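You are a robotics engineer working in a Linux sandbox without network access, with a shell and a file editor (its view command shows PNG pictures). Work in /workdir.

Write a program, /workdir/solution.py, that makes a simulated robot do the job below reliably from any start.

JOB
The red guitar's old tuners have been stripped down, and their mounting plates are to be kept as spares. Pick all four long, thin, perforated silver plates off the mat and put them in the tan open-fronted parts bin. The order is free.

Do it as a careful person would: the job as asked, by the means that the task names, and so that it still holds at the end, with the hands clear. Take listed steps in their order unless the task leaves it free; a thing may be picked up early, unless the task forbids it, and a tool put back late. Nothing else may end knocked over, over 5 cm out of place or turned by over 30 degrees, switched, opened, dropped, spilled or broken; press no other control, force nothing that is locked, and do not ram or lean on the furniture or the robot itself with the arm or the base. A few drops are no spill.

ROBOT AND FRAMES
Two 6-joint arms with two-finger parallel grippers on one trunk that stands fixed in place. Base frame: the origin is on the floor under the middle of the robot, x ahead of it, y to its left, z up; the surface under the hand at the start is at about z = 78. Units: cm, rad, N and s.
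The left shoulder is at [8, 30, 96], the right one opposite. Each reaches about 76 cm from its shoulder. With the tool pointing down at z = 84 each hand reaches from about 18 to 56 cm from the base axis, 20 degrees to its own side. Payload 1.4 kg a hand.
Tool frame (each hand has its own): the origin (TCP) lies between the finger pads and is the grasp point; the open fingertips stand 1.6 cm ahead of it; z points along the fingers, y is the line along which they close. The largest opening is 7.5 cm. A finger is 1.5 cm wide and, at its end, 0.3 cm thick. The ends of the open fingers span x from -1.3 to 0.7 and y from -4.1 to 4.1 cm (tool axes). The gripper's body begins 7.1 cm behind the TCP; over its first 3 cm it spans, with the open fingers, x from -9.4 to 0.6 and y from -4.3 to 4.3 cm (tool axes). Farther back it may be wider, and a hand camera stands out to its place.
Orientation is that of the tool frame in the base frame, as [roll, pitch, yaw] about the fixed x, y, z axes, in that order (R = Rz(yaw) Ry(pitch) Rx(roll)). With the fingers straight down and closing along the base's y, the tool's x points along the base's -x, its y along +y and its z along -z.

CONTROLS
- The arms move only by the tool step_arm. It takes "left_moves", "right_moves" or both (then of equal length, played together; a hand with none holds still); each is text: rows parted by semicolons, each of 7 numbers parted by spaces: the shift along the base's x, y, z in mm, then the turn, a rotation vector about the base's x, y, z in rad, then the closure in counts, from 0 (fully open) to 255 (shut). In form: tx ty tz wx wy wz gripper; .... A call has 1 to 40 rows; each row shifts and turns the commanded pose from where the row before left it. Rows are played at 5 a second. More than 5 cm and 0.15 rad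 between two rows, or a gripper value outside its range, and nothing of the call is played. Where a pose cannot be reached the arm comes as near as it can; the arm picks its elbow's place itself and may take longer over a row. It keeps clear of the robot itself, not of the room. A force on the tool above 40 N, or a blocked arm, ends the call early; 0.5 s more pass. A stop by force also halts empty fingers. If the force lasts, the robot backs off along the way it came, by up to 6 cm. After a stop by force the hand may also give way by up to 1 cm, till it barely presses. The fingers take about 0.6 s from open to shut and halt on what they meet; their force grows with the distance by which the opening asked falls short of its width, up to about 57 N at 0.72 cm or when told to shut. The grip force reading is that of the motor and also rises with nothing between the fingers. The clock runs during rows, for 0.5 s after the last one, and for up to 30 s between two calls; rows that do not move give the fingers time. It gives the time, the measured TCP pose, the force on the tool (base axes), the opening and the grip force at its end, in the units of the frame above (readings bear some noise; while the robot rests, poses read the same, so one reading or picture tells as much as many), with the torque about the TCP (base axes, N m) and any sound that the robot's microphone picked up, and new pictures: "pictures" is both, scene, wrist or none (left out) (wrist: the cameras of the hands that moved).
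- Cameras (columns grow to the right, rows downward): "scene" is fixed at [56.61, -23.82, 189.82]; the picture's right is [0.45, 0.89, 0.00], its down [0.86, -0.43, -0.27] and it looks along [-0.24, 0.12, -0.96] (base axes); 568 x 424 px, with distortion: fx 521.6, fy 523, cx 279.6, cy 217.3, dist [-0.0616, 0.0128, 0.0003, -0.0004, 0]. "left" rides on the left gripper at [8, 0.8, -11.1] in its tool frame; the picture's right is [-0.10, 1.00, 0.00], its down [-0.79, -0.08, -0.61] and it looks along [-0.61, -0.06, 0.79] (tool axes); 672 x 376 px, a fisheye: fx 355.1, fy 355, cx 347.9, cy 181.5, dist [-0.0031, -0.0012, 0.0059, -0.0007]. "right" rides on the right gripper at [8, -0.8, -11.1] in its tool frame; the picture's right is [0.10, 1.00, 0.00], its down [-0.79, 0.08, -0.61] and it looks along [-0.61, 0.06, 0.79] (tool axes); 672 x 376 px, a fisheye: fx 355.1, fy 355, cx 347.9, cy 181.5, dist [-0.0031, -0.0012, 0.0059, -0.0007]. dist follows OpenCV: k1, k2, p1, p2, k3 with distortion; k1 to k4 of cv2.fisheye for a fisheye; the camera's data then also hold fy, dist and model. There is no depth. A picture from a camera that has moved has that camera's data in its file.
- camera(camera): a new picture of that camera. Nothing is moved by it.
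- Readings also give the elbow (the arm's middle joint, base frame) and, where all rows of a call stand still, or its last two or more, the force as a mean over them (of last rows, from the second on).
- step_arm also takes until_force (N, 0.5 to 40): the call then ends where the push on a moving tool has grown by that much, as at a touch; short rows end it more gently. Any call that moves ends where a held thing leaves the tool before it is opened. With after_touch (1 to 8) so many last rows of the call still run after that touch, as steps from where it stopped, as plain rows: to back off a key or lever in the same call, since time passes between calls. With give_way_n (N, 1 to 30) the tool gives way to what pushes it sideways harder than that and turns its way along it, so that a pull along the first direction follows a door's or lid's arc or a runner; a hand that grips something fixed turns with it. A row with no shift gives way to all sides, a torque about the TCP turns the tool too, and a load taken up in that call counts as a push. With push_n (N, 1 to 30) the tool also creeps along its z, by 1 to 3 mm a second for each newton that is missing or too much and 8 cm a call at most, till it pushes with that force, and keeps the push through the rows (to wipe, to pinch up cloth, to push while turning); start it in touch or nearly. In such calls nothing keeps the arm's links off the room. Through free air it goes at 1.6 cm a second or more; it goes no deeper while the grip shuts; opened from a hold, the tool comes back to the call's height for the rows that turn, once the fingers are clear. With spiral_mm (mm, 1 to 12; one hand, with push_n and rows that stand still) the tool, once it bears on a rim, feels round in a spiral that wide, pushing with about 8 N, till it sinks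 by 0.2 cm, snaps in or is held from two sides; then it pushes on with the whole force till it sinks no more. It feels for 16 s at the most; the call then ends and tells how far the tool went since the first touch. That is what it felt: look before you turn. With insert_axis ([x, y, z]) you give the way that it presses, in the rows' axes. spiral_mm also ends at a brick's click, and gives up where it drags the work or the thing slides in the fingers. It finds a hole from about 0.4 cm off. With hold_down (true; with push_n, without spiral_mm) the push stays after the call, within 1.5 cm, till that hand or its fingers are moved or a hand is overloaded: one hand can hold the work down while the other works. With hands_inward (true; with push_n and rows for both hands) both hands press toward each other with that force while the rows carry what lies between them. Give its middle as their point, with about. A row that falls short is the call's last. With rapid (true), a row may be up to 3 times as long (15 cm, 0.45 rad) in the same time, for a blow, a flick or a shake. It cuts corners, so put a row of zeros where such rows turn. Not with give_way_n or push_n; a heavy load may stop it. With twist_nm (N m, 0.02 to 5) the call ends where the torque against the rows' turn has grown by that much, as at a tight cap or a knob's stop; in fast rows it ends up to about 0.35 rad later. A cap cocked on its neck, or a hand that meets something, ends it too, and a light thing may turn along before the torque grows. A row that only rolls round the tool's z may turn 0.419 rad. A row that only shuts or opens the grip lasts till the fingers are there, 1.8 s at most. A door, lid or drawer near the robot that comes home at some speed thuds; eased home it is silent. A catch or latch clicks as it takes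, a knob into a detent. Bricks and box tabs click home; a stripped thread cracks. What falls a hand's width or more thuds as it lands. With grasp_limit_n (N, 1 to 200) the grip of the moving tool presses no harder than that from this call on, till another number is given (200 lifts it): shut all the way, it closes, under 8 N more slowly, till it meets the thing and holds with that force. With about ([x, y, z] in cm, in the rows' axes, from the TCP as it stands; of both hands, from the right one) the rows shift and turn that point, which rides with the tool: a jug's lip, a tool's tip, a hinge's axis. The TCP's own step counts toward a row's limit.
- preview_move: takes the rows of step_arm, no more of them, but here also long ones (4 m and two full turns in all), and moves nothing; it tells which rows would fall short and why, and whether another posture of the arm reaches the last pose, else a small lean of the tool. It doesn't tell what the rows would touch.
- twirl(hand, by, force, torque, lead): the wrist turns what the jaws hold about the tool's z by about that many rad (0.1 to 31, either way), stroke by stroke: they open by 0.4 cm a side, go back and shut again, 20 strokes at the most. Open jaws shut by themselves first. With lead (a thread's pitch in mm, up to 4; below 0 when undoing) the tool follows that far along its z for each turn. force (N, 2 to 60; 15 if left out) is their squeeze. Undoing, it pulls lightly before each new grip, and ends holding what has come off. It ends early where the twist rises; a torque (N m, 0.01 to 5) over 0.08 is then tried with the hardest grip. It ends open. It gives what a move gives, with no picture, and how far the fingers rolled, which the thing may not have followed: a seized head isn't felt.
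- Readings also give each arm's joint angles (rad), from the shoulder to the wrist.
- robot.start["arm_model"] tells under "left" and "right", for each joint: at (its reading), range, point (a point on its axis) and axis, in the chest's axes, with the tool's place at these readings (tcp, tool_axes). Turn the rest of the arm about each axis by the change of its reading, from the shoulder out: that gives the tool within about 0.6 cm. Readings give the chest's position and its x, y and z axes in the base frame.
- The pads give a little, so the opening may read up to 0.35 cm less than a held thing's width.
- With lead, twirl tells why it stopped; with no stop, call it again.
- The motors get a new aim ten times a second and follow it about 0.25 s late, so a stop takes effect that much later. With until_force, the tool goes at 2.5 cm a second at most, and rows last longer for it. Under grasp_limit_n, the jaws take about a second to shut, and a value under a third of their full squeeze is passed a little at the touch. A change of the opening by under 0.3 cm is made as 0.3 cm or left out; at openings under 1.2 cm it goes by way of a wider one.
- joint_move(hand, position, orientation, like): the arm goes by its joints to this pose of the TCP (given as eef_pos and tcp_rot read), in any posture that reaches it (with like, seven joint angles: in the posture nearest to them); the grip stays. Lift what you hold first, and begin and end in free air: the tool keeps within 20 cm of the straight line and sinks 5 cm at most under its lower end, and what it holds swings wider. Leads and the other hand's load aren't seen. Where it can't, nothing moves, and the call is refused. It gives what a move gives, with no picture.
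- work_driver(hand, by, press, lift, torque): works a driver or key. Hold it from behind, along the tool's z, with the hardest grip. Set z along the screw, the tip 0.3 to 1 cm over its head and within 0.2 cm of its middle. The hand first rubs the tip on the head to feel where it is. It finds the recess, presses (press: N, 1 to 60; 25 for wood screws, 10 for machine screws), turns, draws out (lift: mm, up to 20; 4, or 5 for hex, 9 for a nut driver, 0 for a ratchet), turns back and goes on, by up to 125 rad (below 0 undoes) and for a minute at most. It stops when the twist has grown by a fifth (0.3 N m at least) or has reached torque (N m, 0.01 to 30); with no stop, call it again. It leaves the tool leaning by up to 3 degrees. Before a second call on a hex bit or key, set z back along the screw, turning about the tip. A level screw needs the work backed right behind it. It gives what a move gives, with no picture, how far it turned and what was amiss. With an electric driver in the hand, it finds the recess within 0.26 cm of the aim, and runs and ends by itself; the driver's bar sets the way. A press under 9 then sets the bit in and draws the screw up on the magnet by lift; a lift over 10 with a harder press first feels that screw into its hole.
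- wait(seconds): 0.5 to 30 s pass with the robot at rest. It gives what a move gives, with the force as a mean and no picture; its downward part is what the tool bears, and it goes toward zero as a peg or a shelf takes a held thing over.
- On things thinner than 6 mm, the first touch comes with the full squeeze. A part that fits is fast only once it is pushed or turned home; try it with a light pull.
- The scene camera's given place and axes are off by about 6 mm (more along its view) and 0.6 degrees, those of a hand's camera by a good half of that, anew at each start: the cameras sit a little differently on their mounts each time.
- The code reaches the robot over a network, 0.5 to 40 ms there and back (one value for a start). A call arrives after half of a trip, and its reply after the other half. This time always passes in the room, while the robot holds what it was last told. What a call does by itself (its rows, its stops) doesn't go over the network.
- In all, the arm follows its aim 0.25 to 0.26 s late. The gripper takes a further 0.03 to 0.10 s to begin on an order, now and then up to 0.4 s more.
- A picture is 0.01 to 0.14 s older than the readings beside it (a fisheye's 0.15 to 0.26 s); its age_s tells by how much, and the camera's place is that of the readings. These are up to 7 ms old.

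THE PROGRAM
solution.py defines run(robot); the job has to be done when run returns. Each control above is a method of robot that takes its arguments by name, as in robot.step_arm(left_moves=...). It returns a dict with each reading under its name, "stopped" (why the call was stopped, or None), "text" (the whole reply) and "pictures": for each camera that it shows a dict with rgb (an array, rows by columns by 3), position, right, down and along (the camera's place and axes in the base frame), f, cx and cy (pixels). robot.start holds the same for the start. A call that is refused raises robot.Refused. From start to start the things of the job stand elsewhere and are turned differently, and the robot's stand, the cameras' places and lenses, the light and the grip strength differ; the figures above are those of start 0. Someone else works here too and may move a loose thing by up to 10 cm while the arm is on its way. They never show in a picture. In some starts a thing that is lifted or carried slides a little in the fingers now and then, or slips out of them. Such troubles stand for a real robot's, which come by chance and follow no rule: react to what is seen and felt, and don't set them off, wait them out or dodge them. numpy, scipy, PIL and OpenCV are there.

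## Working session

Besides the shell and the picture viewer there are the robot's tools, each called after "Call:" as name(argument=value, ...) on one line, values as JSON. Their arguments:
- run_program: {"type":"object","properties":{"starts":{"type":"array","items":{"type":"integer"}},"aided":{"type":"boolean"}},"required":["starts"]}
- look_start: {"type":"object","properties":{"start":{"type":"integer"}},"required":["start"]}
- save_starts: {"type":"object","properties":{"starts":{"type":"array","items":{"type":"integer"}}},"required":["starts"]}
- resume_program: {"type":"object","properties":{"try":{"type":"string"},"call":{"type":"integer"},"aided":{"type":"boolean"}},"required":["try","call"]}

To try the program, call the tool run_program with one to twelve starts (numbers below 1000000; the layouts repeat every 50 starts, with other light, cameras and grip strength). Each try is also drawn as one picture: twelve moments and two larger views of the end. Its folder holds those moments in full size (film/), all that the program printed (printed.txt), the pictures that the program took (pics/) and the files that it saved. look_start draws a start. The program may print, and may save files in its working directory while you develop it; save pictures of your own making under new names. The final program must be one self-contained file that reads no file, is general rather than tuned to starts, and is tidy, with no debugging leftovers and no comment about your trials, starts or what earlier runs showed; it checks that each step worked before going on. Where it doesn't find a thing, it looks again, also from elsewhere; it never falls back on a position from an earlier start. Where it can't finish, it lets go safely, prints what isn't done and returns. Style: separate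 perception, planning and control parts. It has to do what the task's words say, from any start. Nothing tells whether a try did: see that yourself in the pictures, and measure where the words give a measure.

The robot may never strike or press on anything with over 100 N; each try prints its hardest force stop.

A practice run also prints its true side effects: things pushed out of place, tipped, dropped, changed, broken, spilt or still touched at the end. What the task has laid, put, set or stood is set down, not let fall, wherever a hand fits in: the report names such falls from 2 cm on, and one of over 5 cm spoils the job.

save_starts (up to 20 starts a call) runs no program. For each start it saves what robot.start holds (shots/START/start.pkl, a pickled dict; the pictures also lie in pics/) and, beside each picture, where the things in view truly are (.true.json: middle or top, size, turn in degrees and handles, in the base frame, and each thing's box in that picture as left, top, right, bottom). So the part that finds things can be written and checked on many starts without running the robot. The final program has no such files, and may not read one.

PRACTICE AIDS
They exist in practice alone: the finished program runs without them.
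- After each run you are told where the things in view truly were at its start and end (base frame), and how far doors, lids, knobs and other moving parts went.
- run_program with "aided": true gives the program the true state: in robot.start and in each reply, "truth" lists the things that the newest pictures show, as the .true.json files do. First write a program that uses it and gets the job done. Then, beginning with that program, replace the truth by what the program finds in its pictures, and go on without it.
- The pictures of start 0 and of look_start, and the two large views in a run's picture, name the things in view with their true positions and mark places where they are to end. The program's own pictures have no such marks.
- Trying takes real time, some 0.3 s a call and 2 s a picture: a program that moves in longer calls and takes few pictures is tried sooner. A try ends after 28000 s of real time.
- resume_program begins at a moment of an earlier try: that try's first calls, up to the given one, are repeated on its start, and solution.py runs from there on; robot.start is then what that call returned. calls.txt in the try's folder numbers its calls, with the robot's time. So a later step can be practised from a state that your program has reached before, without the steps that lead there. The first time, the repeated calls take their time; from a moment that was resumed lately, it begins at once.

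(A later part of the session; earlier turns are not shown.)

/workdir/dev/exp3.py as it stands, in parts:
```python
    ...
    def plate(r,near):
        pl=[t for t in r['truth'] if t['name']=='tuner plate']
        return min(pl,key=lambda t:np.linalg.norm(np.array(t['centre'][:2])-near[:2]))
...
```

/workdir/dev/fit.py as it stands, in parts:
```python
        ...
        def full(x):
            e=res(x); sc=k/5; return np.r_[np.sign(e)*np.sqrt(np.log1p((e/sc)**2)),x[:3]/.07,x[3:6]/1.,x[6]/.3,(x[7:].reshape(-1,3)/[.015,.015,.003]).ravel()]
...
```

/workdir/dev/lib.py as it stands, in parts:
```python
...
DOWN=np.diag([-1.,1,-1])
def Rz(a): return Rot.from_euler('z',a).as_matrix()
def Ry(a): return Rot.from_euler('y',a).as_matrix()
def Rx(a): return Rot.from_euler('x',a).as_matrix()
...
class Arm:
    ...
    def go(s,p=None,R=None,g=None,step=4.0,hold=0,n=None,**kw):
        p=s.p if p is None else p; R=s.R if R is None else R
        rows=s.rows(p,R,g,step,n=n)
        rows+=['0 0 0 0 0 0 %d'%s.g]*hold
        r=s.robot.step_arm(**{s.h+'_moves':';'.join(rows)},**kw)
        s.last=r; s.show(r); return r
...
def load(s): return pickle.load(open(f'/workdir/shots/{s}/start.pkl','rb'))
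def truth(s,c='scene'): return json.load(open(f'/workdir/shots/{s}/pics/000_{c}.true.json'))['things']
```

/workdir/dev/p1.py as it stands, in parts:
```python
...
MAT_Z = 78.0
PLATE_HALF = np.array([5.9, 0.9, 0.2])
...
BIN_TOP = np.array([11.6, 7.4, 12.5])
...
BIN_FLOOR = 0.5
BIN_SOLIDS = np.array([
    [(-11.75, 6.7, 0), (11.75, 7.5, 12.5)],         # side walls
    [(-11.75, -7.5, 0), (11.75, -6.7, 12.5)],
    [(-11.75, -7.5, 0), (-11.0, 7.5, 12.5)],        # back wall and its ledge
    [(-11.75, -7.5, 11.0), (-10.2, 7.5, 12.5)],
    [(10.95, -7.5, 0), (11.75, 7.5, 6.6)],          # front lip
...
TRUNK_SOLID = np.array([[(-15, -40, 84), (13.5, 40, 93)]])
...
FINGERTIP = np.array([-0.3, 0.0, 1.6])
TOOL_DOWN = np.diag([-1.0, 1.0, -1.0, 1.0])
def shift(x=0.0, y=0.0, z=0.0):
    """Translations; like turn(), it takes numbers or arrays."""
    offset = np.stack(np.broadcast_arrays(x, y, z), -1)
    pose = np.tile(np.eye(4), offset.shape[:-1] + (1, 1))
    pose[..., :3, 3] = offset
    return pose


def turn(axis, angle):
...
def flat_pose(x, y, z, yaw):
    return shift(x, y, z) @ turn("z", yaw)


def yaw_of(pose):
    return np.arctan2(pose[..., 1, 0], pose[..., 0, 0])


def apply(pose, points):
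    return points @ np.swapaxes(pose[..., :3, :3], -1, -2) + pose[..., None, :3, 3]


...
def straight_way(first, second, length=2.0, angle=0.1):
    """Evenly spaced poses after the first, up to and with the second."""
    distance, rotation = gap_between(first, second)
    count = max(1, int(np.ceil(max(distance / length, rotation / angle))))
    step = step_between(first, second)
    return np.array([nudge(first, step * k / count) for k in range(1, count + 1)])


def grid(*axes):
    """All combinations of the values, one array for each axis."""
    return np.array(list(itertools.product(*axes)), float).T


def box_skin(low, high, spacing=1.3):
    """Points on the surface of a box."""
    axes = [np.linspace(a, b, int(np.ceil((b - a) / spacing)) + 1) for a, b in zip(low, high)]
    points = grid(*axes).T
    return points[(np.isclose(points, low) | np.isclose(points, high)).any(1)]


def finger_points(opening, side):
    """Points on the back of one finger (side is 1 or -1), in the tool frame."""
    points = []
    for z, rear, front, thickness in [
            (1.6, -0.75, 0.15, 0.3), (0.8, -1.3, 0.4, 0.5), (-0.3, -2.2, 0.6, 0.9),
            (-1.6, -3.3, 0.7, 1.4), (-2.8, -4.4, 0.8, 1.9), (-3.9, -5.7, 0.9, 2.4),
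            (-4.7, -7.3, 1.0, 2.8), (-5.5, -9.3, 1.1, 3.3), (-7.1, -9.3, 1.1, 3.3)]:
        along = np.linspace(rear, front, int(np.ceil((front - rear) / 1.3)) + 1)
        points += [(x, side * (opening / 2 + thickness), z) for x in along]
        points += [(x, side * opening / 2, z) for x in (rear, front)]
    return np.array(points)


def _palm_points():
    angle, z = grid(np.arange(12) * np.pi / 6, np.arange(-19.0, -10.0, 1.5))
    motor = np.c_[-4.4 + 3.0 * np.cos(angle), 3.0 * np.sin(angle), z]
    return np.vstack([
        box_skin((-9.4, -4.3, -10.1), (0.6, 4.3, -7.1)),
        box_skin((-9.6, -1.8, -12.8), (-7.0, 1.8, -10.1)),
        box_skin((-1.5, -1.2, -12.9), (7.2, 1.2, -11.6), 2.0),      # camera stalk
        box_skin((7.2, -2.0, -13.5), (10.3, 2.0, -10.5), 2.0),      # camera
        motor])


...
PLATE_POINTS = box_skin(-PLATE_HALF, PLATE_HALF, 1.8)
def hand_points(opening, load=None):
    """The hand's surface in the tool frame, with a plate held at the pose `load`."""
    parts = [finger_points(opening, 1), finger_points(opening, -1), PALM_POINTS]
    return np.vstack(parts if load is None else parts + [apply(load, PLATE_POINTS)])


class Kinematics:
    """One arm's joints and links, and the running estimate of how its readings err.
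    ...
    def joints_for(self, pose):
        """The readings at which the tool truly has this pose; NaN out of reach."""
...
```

View /workdir/dev/a.png

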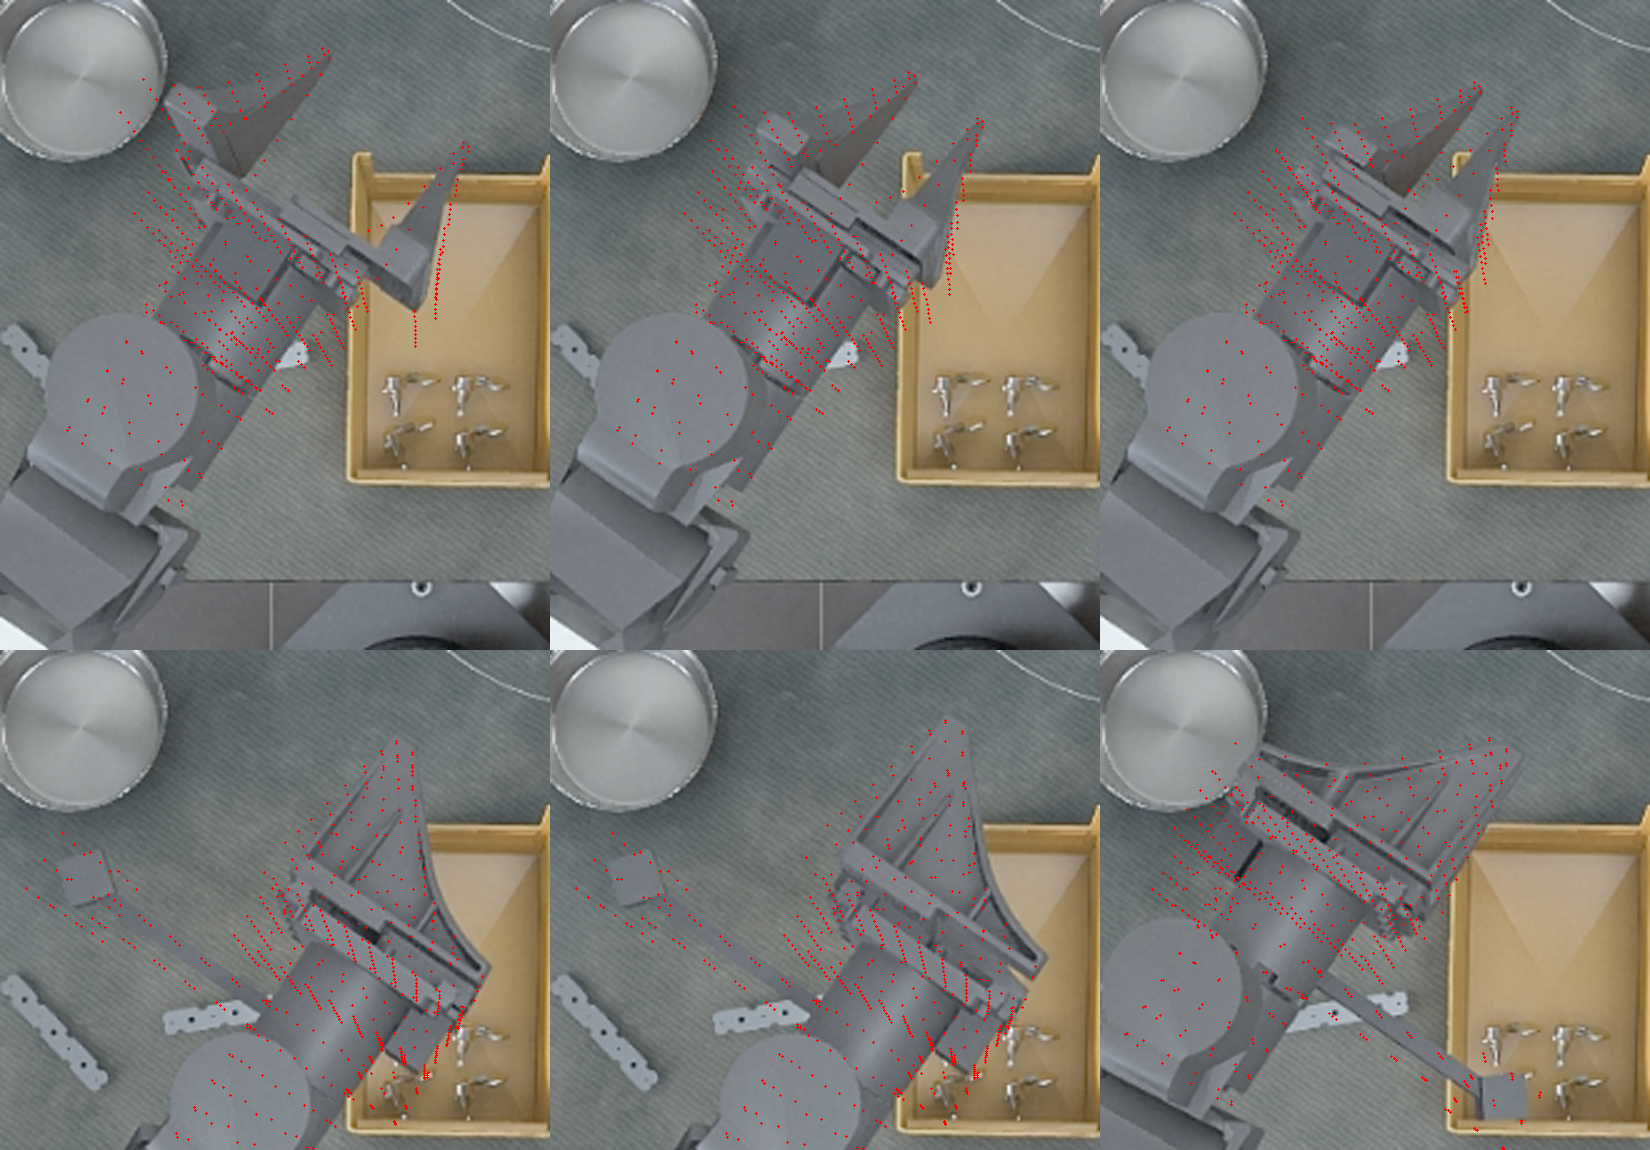

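```bash
cd /workdir; python3 - <<'E'
s=open('dev/p1.py').read()
a=s.index("            (1.6, -0.75, 0.15, 0.3)"); b=s.index("        along = np.linspace(rear")
s=s[:a]+"""            (1.6, -0.75, 0.15, 0.3), (0.8, -1.3, 0.3, 0.5), (-0.3, -2.2, 0.4, 0.9),
            (-1.6, -3.3, 0.5, 1.3), (-2.8, -4.4, 0.6, 1.7), (-3.9, -5.7, 0.7, 2.1),
            (-4.7, -7.3, 0.8, 2.4), (-5.5, -9.3, 0.8, 2.6), (-6.5, -9.3, 0.8, 2.6)]:
"""+s[b:]
s=s.replace("box_skin((-9.4, -4.3, -10.1), (0.6, 4.3, -7.1))","box_skin((-9.4, -4.3, -10.1), (0.6, 4.3, -7.1), 1.5)")
s=s.replace("box_skin((-9.6, -1.8, -12.8), (-7.0, 1.8, -10.1))","box_skin((-9.4, -1.8, -12.0), (-7.4, 1.8, -10.1), 2.0)")
s=s.replace("box_skin((-1.5, -1.2, -12.9), (7.2, 1.2, -11.6), 2.0)","box_skin((-1.5, -1.1, -12.6), (7.2, 1.1, -11.4), 2.2)")
s=s.replace("box_skin((7.2, -2.0, -13.5), (10.3, 2.0, -10.5), 2.0)","box_skin((7.3, -2.0, -13.4), (10.2, 2.0, -10.6), 2.0)")
s=s.replace("np.arange(12) * np.pi / 6, np.arange(-19.0, -10.0, 1.5)","np.arange(10) * np.pi / 5, np.arange(-19.0, -10.0, 1.9)")
open('dev/p1.py','w').write(s)
E
cat > dev/p3.py <<'E'

# =============================================================================
# Planning
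# =============================================================================

PINCH_OPENING = 3.5
RELEASE_OPENING = 2.8
TIGHT_CLEARANCE = 0.6           # least room that a planned pose leaves round the hand
LEAST_SLACK = 0.06
TRAVEL_Z = MAT_Z + BIN_TOP[2] + 2.0
CAMERA_IN_TOOL = np.array([8.0, 0.0, -11.1])


@dataclass
class Pinch:
    """How a hand meets a lying plate."""
    side: str
    grip: np.ndarray            # the tool's pose in the plate's frame
    hover: np.ndarray = None    # likewise, where the hand looks at the plate before it goes down
    cost: float = 0.0


@dataclass
class Placing:
    """Tool poses in the bin's frame: over the rim, just over the floor, on the floor."""
    entry: np.ndarray
    low: np.ndarray
    rest: np.ndarray
    cost: float


def fingertips_at(pitch, roll):
    """Tool poses with the fingertips on the origin, the fingers leaning by pitch and roll."""
    return turn("x", roll) @ turn("y", -pitch) @ TOOL_DOWN @ shift(*-FINGERTIP)


def shortfall(value, wanted):
    """A cost that rises from 0 where the value is as wanted to 1 where it is zero."""
    return np.clip(1 - value / wanted, 0, None) ** 2


def box_distance(points, boxes):
    x, y, z = (np.ascontiguousarray(points[..., k], np.float32) for k in range(3))
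    nearest = np.full(x.shape[:-1], np.inf, np.float32)
    for low, high in boxes.astype(np.float32):
        squares = sum(np.maximum(np.maximum(low[k] - v, v - high[k]), 0) ** 2
                      for k, v in enumerate((x, y, z)))
        nearest = np.minimum(nearest, squares.min(-1))
    return np.sqrt(nearest)


def clearance(bench, poses, points):
    """For each tool pose, the room between the points and the bin or the robot's trunk."""
    room = box_distance(apply(np.linalg.inv(bench.bin) @ poses, points), BIN_SOLIDS)
    return np.minimum(room, box_distance(apply(poses, points[::4]), TRUNK_SOLID) - 1.5)


def lowest_z(poses, points):
    return (poses[..., 2, :3] @ points.T).min(-1) + poses[..., 2, 3]


def way_cost(arm, bench, way, points, wanted=1.5):
    """The cost of passing through these poses; infinite where the arm can't."""
    slack = arm.slack(arm.joints_for(way)).min()
    if slack < LEAST_SLACK:
        return np.inf
    room = clearance(bench, way, points)
    if room.min() < TIGHT_CLEARANCE:
        return np.inf
    return 2 * shortfall(slack, 0.25) + 4 * shortfall(room.min(), wanted) \
        + 4 * shortfall(room, wanted).mean()


def cheapest(prices, extra_cost, patience=40):
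    """The index and total of the best option; extra_cost(index) is only worked out as needed."""
    best, best_total = None, np.inf
    for index in np.argsort(prices)[:patience]:
        if prices[index] >= best_total:
            break
        total = prices[index] + extra_cost(index)
        if total < best_total:
            best, best_total = index, total
    return best, best_total


def plan_lift(arm, bench, pose, points):
    """A pose above all things, with a clear straight way to it, and that way's cost."""
    if lowest_z(pose, points) >= TRAVEL_Z - 0.5:
        return pose, 0.0
    back, aside, pitch, roll = grid((0, 3, 6, 10, -3), (0, 3, -3), np.radians([0, 10, 20, 32, -15]),
                                    np.radians([0, 10, -10]))
    heading = turn("z", yaw_of(pose @ turn("z", np.pi / 2)) + np.pi / 2)
    tops = shift(*apply(heading, np.c_[-back, aside, 0 * back]).T) @ pose \
        @ turn("y", -pitch) @ turn("x", roll)
    tops[:, 2, 3] += TRAVEL_Z - lowest_z(tops, points)
    slack = arm.slack(arm.joints_for(tops))
    prices = 0.04 * np.abs(back) + 0.1 * np.abs(aside) + 1.5 * np.abs(pitch) + 3 * np.abs(roll)
    room = np.minimum(clearance(bench, straight_way(pose, pose)[0], points), 2.0)
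    prices = np.where(slack >= LEAST_SLACK, prices + shortfall(slack, 0.25), np.inf)
    index, cost = cheapest(
        prices, lambda k: way_cost(arm, bench, straight_way(pose, tops[k], 1.5), points, room), 25)
    return (None if index is None else tops[index]), cost


def plan_hover(arm, bench, plate, grip, points):
    """Where to look at the plate from before the hand goes down on it, and the cost."""
    pose = plate @ grip
    up, back, aside = grid((5.5, 4.0), (0, 2, 4, 6), (0, 1.5, -1.5))
    heading = turn("z", yaw_of(pose @ turn("z", np.pi / 2)) + np.pi / 2)
    hovers = shift(*apply(heading, np.c_[-back, aside, up]).T) @ pose
    ends = apply(np.linalg.inv(hovers) @ plate, np.array([[6.0, 0, 0], [-6.0, 0, 0]]))
    ends -= CAMERA_IN_TOOL
    sight = np.degrees(np.arctan2(-ends[..., 0], ends[..., 2]))
    prices = 0.08 * (np.clip(14 - sight.min(1), 0, None) + np.clip(sight.max(1) - 56, 0, None)) \
        + 0.03 * back + 0.1 * np.abs(aside) + 0.1 * (up.max() - up)
    room = min(clearance(bench, pose, points) + 0.5, 2.0)

    def extra_cost(k):
        cost = way_cost(arm, bench, straight_way(pose, hovers[k], 1.5), points, room)
        return cost + plan_lift(arm, bench, hovers[k], points)[1] if cost < np.inf else cost

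    index, cost = cheapest(prices, extra_cost, 8)
    return (None if index is None else np.linalg.inv(plate) @ hovers[index]), cost


def plan_placing(arm, bench, load, lane=0.0):
    """How to lay the held plate (at `load` in the tool frame) in the front of the bin."""
    along, across, end, yaw, pitch, roll = grid(
        (4.2, 3.2), (0, 1.1, -1.1), (0, np.pi), np.radians([0, 8, -8, 16, -16]),
        np.radians([0, 7, -7]), np.radians([0, 7, -7]))
    plates = flat_pose(along, across, BIN_FLOOR + PLATE_HALF[2], end + yaw) \
        @ turn("x", roll) @ turn("y", pitch)
    plates[:, 2, 3] += BIN_FLOOR - lowest_z(plates, PLATE_POINTS)
    rests = plates @ np.linalg.inv(load)
    lows = shift(3.7 - along, 0, 3.6) @ rests
    slack = np.minimum(*(arm.slack(arm.joints_for(bench.bin @ p)) for p in (rests, lows)))
    prices = 1.5 * (4.2 - along) + 0.25 * np.abs(across - lane) + 1.5 * np.abs(yaw) \
        + 8 * np.abs(pitch) + 5 * np.abs(roll) + 2 * shortfall(slack, 0.25)
    prices[slack < LEAST_SLACK] = np.inf
    hand, loaded = hand_points(RELEASE_OPENING), hand_points(RELEASE_OPENING, load)
    entries = {}

    def extra_cost(k):
        rest, low = bench.bin @ rests[k], bench.bin @ lows[k]
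        cost = way_cost(arm, bench, np.array([rest, low]), hand, 2.0)
        if cost == np.inf or clearance(bench, low, loaded) < TIGHT_CLEARANCE:
            return np.inf
        entries[k], lift_cost = plan_lift(arm, bench, low, loaded)
        return cost + lift_cost

    index, cost = cheapest(prices, extra_cost, 30)
    if index is None:
        return None
    return Placing(np.linalg.inv(bench.bin) @ entries[index], lows[index], rests[index], cost)


def plan_pinch(arms, bench, plate, onward_cost):
    """The best pinch of a lying plate; onward_cost(side, grip) prices what follows it."""
    end, along, pitch, roll, aside = grid(
        (0, np.pi), (0, 2.0, -2.0, 3.6, -3.6), np.radians(np.arange(-16, 41, 7)),
        np.radians([0, 4, -4]), (0,))
    grips = turn("z", end) @ shift(along, aside, -PLATE_HALF[2]) @ fingertips_at(pitch, roll)
    points = hand_points(PINCH_OPENING)
    room = clearance(bench, plate @ grips, points)
    base_price = 0.1 * along ** 2 + 3 * (pitch - 0.15) ** 2 + 15 * np.abs(roll) \
        + 8 * shortfall(room, 2.5)
    base_price[room < TIGHT_CLEARANCE] = np.inf
    sides, prices = list(arms), []
    for arm in arms.values():
        slack = arm.slack(arm.joints_for(plate @ grips))
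        prices.append(np.where(slack >= LEAST_SLACK, base_price + 3 * shortfall(slack, 0.3), np.inf))
    hovers, onward = {}, {}

    def extra_cost(index):
        side, k = sides[index // len(grips)], index % len(grips)
        key = (side, along[k], pitch[k])
        if key not in onward:
            onward[key] = onward_cost(side, shift(along[k], 0, -PLATE_HALF[2])
                                      @ fingertips_at(pitch[k], 0.0))
        if onward[key] == np.inf:
            return np.inf
        hovers[index], cost = plan_hover(arms[side], bench, plate, grips[k], points)
        return cost + onward[key]

    index, cost = cheapest(np.concatenate(prices), extra_cost, 120)
    if index is None:
        return None
    return Pinch(sides[index // len(grips)], grips[index % len(grips)], hovers[index], cost)

E
cat > dev/t_plan.py <<'E'
import sys,time; sys.path.insert(0,'/workdir/dev')
import lib
exec(open('/workdir/dev/p1.py').read()+open('/workdir/dev/p3.py').read())
class B: pass
def desc(g):
    z=g[:3,2]; fl=np.sign(g[1,1]); tip=apply(g,FINGERTIP[None])[0]
    return 'p%3.0f r%2.0f s%4.1f'%(np.degrees(np.arcsin(z[0]*fl)),np.degrees(np.arcsin(g[2,1])),tip[0]*fl)
for s in map(int,sys.argv[1:]):
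    st=lib.load(s); T=lib.truth(s); arms={h:Kinematics(st,h) for h in('left','right')}
    b=[t for t in T if t['name']=='parts bin'][0]; bench=B(); bench.bin=flat_pose(*b['centre'][:2],78,np.radians(b['yaw']-90))
    o=[]
    for t in T:
        if t['name']!='tuner plate': continue
        P=flat_pose(*t['centre'],np.radians(t['yaw'])); t0=time.time()
        def onward(side,grip):
            p=plan_placing(arms[side],bench,np.linalg.inv(grip)); return p.cost if p else np.inf
        p=plan_pinch(arms,bench,P,onward)
        if p is None:
            p=plan_pinch(arms,bench,P,lambda *a:0); o.append('NONE' if p is None else 'REGRASP')
        else: o.append('%s %s c%.1f room%.1f pl%.1f %.0fs'%(p.side[0],desc(p.grip),p.cost,clearance(bench,P@p.grip,hand_points(3.5)),onward(p.side,p.grip),time.time()-t0))
    print(s,' | '.join(o),flush=True)
E
cd dev; export OMP_NUM_THREADS=1; (python3 t_plan.py 0 1 2 3 4 5 6 7 8 9 > /tmp/a.txt &  python3 t_plan.py 10 11 12 13 14 15 16 17 18 19 > /tmp/b.txt; wait); cat /tmp/a.txt /tmp/b.txt
```

```text
0 r p -9 r 0 s 0.0 c1.6 room1.7 pl0.0 0s | r p -9 r 0 s 0.0 c0.9 room2.4 pl0.0 0s | r p 12 r 0 s-2.0 c1.3 room7.7 pl0.0 1s | r p  5 r 0 s-2.0 c0.6 room3.6 pl0.0 1s
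1 r p  5 r 4 s-3.6 c5.9 room1.3 pl1.6 0s | r p  5 r 0 s-3.6 c3.0 room2.5 pl1.5 1s | REGRASP | r p  5 r 4 s-3.6 c5.8 room2.2 pl1.6 1s
2 r p 33 r 0 s-0.0 c2.0 room5.3 pl0.5 0s | r p 12 r 0 s-2.0 c1.2 room5.2 pl0.6 2s | l p 26 r 0 s 0.0 c2.3 room4.6 pl0.0 2s | l p 12 r 0 s-2.0 c1.0 room6.8 pl0.3 1s
3 r p 33 r 4 s 0.0 c3.4 room2.2 pl0.7 0s | NONE | l p 12 r 0 s-2.0 c0.6 room5.8 pl0.0 0s | l p 12 r 0 s-2.0 c0.6 room3.3 pl0.0 0s
4 REGRASP | REGRASP | NONE | l p 26 r 0 s 3.6 c7.4 room12.5 pl3.8 1s
5 r p -2 r 0 s-3.6 c9.2 room1.2 pl4.4 1s | r p  5 r 0 s-2.0 c7.6 room1.0 pl3.4 1s | l p 19 r 0 s 2.0 c5.6 room14.3 pl3.7 1s | l p 12 r 0 s-0.0 c6.8 room2.0 pl5.6 1s
6 r p 26 r 0 s 0.0 c3.2 room3.2 pl2.1 3s | r p 26 r 0 s 0.0 c3.4 room7.7 pl2.1 4s | l p -2 r 0 s-0.0 c7.7 room2.9 pl6.6 1s | r p 26 r 0 s-0.0 c3.2 room6.2 pl2.1 4s
7 r p 12 r 0 s-2.0 c0.9 room2.9 pl0.3 1s | r p  5 r 0 s-2.0 c1.0 room2.7 pl0.4 1s | l p -9 r 0 s-0.0 c2.2 room3.0 pl1.2 1s | l p 12 r 0 s 0.0 c2.5 room3.3 pl1.4 2s
8 r p 33 r 0 s-0.0 c2.1 room4.6 pl0.5 0s | r p 12 r 4 s-2.0 c4.8 room1.0 pl0.3 2s | l p 12 r 0 s-2.0 c1.2 room5.5 pl0.0 1s | l p -2 r 0 s-0.0 c1.9 room1.8 pl0.8 1s
9 REGRASP | l p 19 r 0 s 2.0 c5.0 room2.3 pl3.0 1s | l p 19 r 0 s 2.0 c5.6 room7.6 pl3.0 2s | l p 19 r 0 s 2.0 c4.9 room2.7 pl3.0 1s
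10 r p 26 r 4 s-2.0 c3.6 room1.9 pl1.2 0s | r p 12 r 0 s-2.0 c1.1 room2.1 pl0.3 1s | l p 26 r-4 s-0.0 c3.8 room1.7 pl0.6 2s | r p  5 r 0 s-2.0 c1.0 room2.6 pl0.5 2s
11 r p 33 r 4 s 0.0 c10.2 room0.6 pl3.7 1s | l p 19 r 0 s 2.0 c4.3 room3.2 pl2.4 3s | l p 19 r 0 s 2.0 c4.3 room3.8 pl2.4 2s | l p 19 r 0 s 2.0 c4.3 room6.8 pl2.4 2s
12 r p 12 r-4 s-2.0 c3.2 room7.4 pl0.4 4s | r p 12 r 0 s-2.0 c0.7 room3.3 pl0.0 0s | l p -9 r 0 s-0.0 c1.9 room1.8 pl0.5 0s | l p  5 r 0 s-2.0 c0.5 room7.4 pl0.0 0s
13 r p  5 r 0 s 0.0 c3.7 room1.9 pl2.2 2s | r p 19 r 0 s-0.0 c3.6 room1.9 pl2.2 1s | NONE | l p 12 r 0 s-0.0 c4.5 room1.9 pl3.3 1s
14 r p 12 r 0 s-2.0 c0.6 room2.9 pl0.0 0s | r p -2 r 0 s-2.0 c1.3 room1.8 pl0.3 0s | l p 12 r 0 s-2.0 c0.8 room15.6 pl0.2 1s | l p 33 r 0 s-0.0 c2.0 room2.2 pl0.5 0s
15 REGRASP | REGRASP | REGRASP | REGRASP
16 REGRASP | r p  5 r 0 s-3.6 c2.8 room2.4 pl1.5 1s | REGRASP | l p 19 r 0 s 2.0 c4.1 room5.3 pl2.2 1s
17 r p 40 r 0 s-0.0 c3.0 room2.2 pl1.2 0s | r p  5 r 0 s-2.0 c0.6 room3.0 pl0.0 0s | l p  5 r 0 s-2.0 c1.3 room8.7 pl0.4 2s | l p 12 r 0 s-2.0 c0.8 room2.5 pl0.2 0s
18 r p 26 r 0 s-0.0 c3.2 room2.9 pl0.5 2s | NONE | l p 26 r 0 s-0.0 c1.7 room2.2 pl0.0 0s | l p 12 r 0 s-2.0 c0.7 room6.0 pl0.0 1s
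19 NONE | l p -9 r-4 s-2.0 c6.3 room2.1 pl2.2 3s | l p 26 r-4 s-2.0 c6.1 room1.0 pl1.2 0s | l p 12 r 0 s-2.0 c0.9 room13.5 pl0.2 1s
```

```bash
cd /workdir; cat > dev/exp4.py <<'E'
def run(robot):
    h='left'; a=Arm(robot,h); a.show=lambda r:None
    def plate(r,near):
        pl=[t for t in r['truth'] if t['name']=='tuner plate']
        return min(pl,key=lambda t:np.linalg.norm(np.array(t['centre'][:2])-near[:2]))
    t=plate(robot.start,np.array([41,29])); TIP=np.array([-0.3,0,1.6]); off=np.array([0.1,0.7,0])
    sg=1
    for kind,roll,pitch,press,lat in [('side',0,10,1.0,0),('side',15,10,1.0,0),('side',15,10,2.0,0),('side',25,10,1.0,0),('side',15,10,.8,-1.7),('side',22,10,.8,-1.7),('end',0,-10,1.0,0),('end',0,-10,.8,-1.9)]:
        c=np.array(t['centre']); yaw=(t['yaw']+90)%180-90; Y=Rz(np.radians(yaw))
        sg=-sg if kind=='side' else 1
        d=Y[:,1]*sg
        R=Y@Rx(-sg*np.radians(roll))@Ry(-np.radians(pitch))@DOWN if kind=='side' else Y@Rz(np.pi/2)@Ry(-np.radians(pitch))@DOWN
        tip=c+d*lat+off; tip[2]=78.4 if lat==0 else 78; p=tip-R@TIP
        a.go(p+[0,0,4],R,g=255,hold=2,grasp_limit_n=20)
        a.go(p+[0,0,1.2],step=1,hold=1)
        r1=a.go(p-[0,0,press],step=0.5,hold=2,pictures='wrist')
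        r2=a.go(p-[0,0,press]+d*(3.5-lat*.4),step=0.4,hold=2,pictures='wrist')
        r3=a.go(a.p+[0,0,5],step=1.5,pictures='wrist'); t3=plate(r3,c)
        print(kind,roll,pitch,press,lat,'touch',np.round(pose(r1,h)[0]-p,2),r1[h+'_ft_force'],'hand',round((pose(r2,h)[0]-pose(r1,h)[0])@d,1),'plate',round((np.array(t3['centre'])-c)@d,1),'turn',t3['yaw']-t['yaw'],[x['stopped'] for x in (r1,r2,r3) if x['stopped']]); t=t3
    for pitch in (70,55):
        R=Rz(.3)@Ry(-np.radians(pitch))@DOWN; p=np.array([44,42,78.])-R@TIP
        a.go(p+[0,0,9],R,hold=1); o=[]
        for z in (7,6,5,4,3,2,1,0):
            if pitch==70 and z<3: break
            r=a.go(p+[0,0,z],step=1,hold=2); q,Rm=pose(r,h); o.append((z,round(float((q+Rm@TIP)[2]-78),1),round(float((q+Rm@[8.75,.87,-12.05])[2]-78),1),r[h+'_ft_force'][2]))
        print(pitch,o)
        a.go(p+[0,0,9])
E
cat dev/lib.py dev/exp4.py > solution.py
```

```text
(no output)
```

Call:
run_program(starts=[14], aided=true)

```text
start 14: the program ran to its end; ended at 98 s after 57 calls; force stops 1, the hardest at 40 N; side effects: none; picture: runs/005_start14/film.png
truly, at the start (base frame, cm): tuner plate middle [41.5, -20.3, 78.2], turned -130.0 degrees; parts bin middle [43.0, -3.0, 84.2], turned -90.0 degrees; tuner plate middle [28.8, -19.9, 78.2], turned -149.0 degrees; tuner plate middle [41.7, 28.3, 78.2], turned -44.0 degrees; tuner plate middle [38.6, 11.9, 78.2], turned 116.0 degrees; steel parts dish middle [61.0, 27.0, 80.1], turned -90.0 degrees; stock tuner middle [46.8, -7.1, 79.5], turned 154.0 degrees; stock tuner middle [51.0, -7.0, 79.5], turned 172.0 degrees; stock tuner key middle [46.1, -4.8, 79.6], turned to 0.0 degrees (shut 0.0, open 360.0); stock tuner key middle [49.7, -5.1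, 79.6], turned to 0.0 degrees (shut 0.0, open 360.0); red guitar low E-string tuning key middle [64.3, -46.4, 85.0], turned to 0.0 degrees (shut 0.0, open 360.0); red guitar A-string tuning key middle [66.5, -43.3, 84.5], turned to 0.0 degrees (shut 0.0, open 360.0); stock tuner middle [46.7, -1.6, 79.5], turned 145.0 degrees; stock tuner middle [50.9, -1.6, 79.5], turned 163.0 degrees; stock tuner key middle [46.5, 0.7, 79.6], turned to 0.0 degrees (shut 0.0, open 360.0); loose string post middle [68.9, -22.4, 78.3], turned -151.0 degrees
truly, at the end (base frame, cm): tuner plate middle [41.5, -20.3, 78.2], turned -130.0 degrees; parts bin middle [43.0, -3.0, 84.2], turned -90.0 degrees; tuner plate middle [28.8, -19.9, 78.2], turned -149.0 degrees; tuner plate middle [39.7, 26.2, 78.2], turned -39.0 degrees; tuner plate middle [38.6, 11.9, 78.2], turned 116.0 degrees; polishing cloth middle [59.0, 53.0, 78.7], its own corners [[50.2, 58.3, 78.3], [52.1, 44.8, 78.6], [67.9, 46.7, 78.7], [65.8, 61.5, 78.4]], 95% lying open; stock tuner middle [46.8, -7.1, 79.5], turned 154.0 degrees; steel parts dish middle [61.0, 27.0, 80.1], turned -90.0 degrees; stock tuner middle [51.0, -7.0, 79.5], turned 172.0 degrees; stock tuner key middle [46.1, -4.8, 79.6], turned to 0.0 degrees (shut 0.0, open 360.0); stock tuner key middle [49.7, -5.1, 79.6], turned to 0.0 degrees (shut 0.0, open 360.0); stock tuner middle [46.7, -1.6, 79.5], turned 145.0 degrees; stock tuner middle [50.9, -1.6, 79.5], turned 163.0 degrees; loose string post middle [68.9, -22.4, 78.3], turned -151.0 degrees; stock tuner key middle [46.5, 0.7, 79.6], turned to 0.0 degrees (shut 0.0, open 360.0); loose string post middle [70.1, -20.8, 78.3], turned -175.0 degrees
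truly, parts that move: stock tuner key turns from 0 (shut) to 360 (open) degrees: 0 at the start, 0 to 0 on the way, 0 at the end; stock tuner key turns from 0 (shut) to 360 (open) degrees: 0 at the start, 0 to 0 on the way, 0 at the end; red guitar low E-string tuning key turns from 0 (shut) to 360 (open) degrees: 0 at the start, 0 to 0 on the way, 0 at the end; red guitar A-string tuning key turns from 0 (shut) to 360 (open) degrees: 0 at the start, 0 to 0 on the way, 0 at the end; stock tuner key turns from 0 (shut) to 360 (open) degrees: 0 at the start, 0 to 0 on the way, 0 at the end; stock tuner key turns from 0 (shut) to 360 (open) degrees: 0 at the start, 0 to 0 on the way, 0 at the end
side 0 10 1.0 0 touch [ 0.2   0.07 -0.15] [0.7, -0.6, 4.5] hand 1.8 plate 0.1 turn 0.0 []
side 15 10 1.0 0 touch [0.32 0.13 0.01] [0.3, 0.2, 4.4] hand 1.4 plate -0.1 turn 1.0 []
side 15 10 2.0 0 touch [ 0.21  0.03 -0.25] [-4.1, -1.0, 13.4] hand 0.9 plate 0.2 turn 0.0 []
side 25 10 1.0 0 touch [ 0.41  0.24 -0.09] [2.2, 0.2, 4.0] hand 1.5 plate -0.1 turn 0.0 []
side 15 10 0.8 -1.7 touch [ 0.2  -0.1  -0.22] [-0.6, 0.2, 4.0] hand 2.8 plate 2.5 turn 4.0 []
side 22 10 0.8 -1.7 touch [ 0.16 -0.    0.51] [0.4, 0.8, 6.1] hand 2.8 plate 0.0 turn 0.0 []
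end 0 -10 1.0 0 touch [ 0.31  0.02 -0.22] [-0.5, 0.2, 3.0] hand 2.3 plate 0.0 turn 0.0 []
end 0 -10 0.8 -1.9 touch [0.12 0.06 0.26] [-1.7, 0.6, 5.5] hand 3.3 plate 0.1 turn 0.0 []
70 [(7, 7.2, 3.3, 3.1), (6, 6.1, 2.3, 1.5), (5, 5.1, 1.3, 3.1), (4, 4.4, 0.5, 1.1), (3, 4.7, 0.5, 28.1)]
55 [(7, 7.7, 8.0, 2.6), (6, 6.6, 7.0, 2.5), (5, 5.6, 6.0, 2.8), (4, 4.6, 5.0, 2.2), (3, 3.7, 4.0, 2.8), (2, 2.6, 3.0, 2.7), (1, 1.6, 2.0, 2.3), (0, 0.5, 0.9, 2.8)]
```

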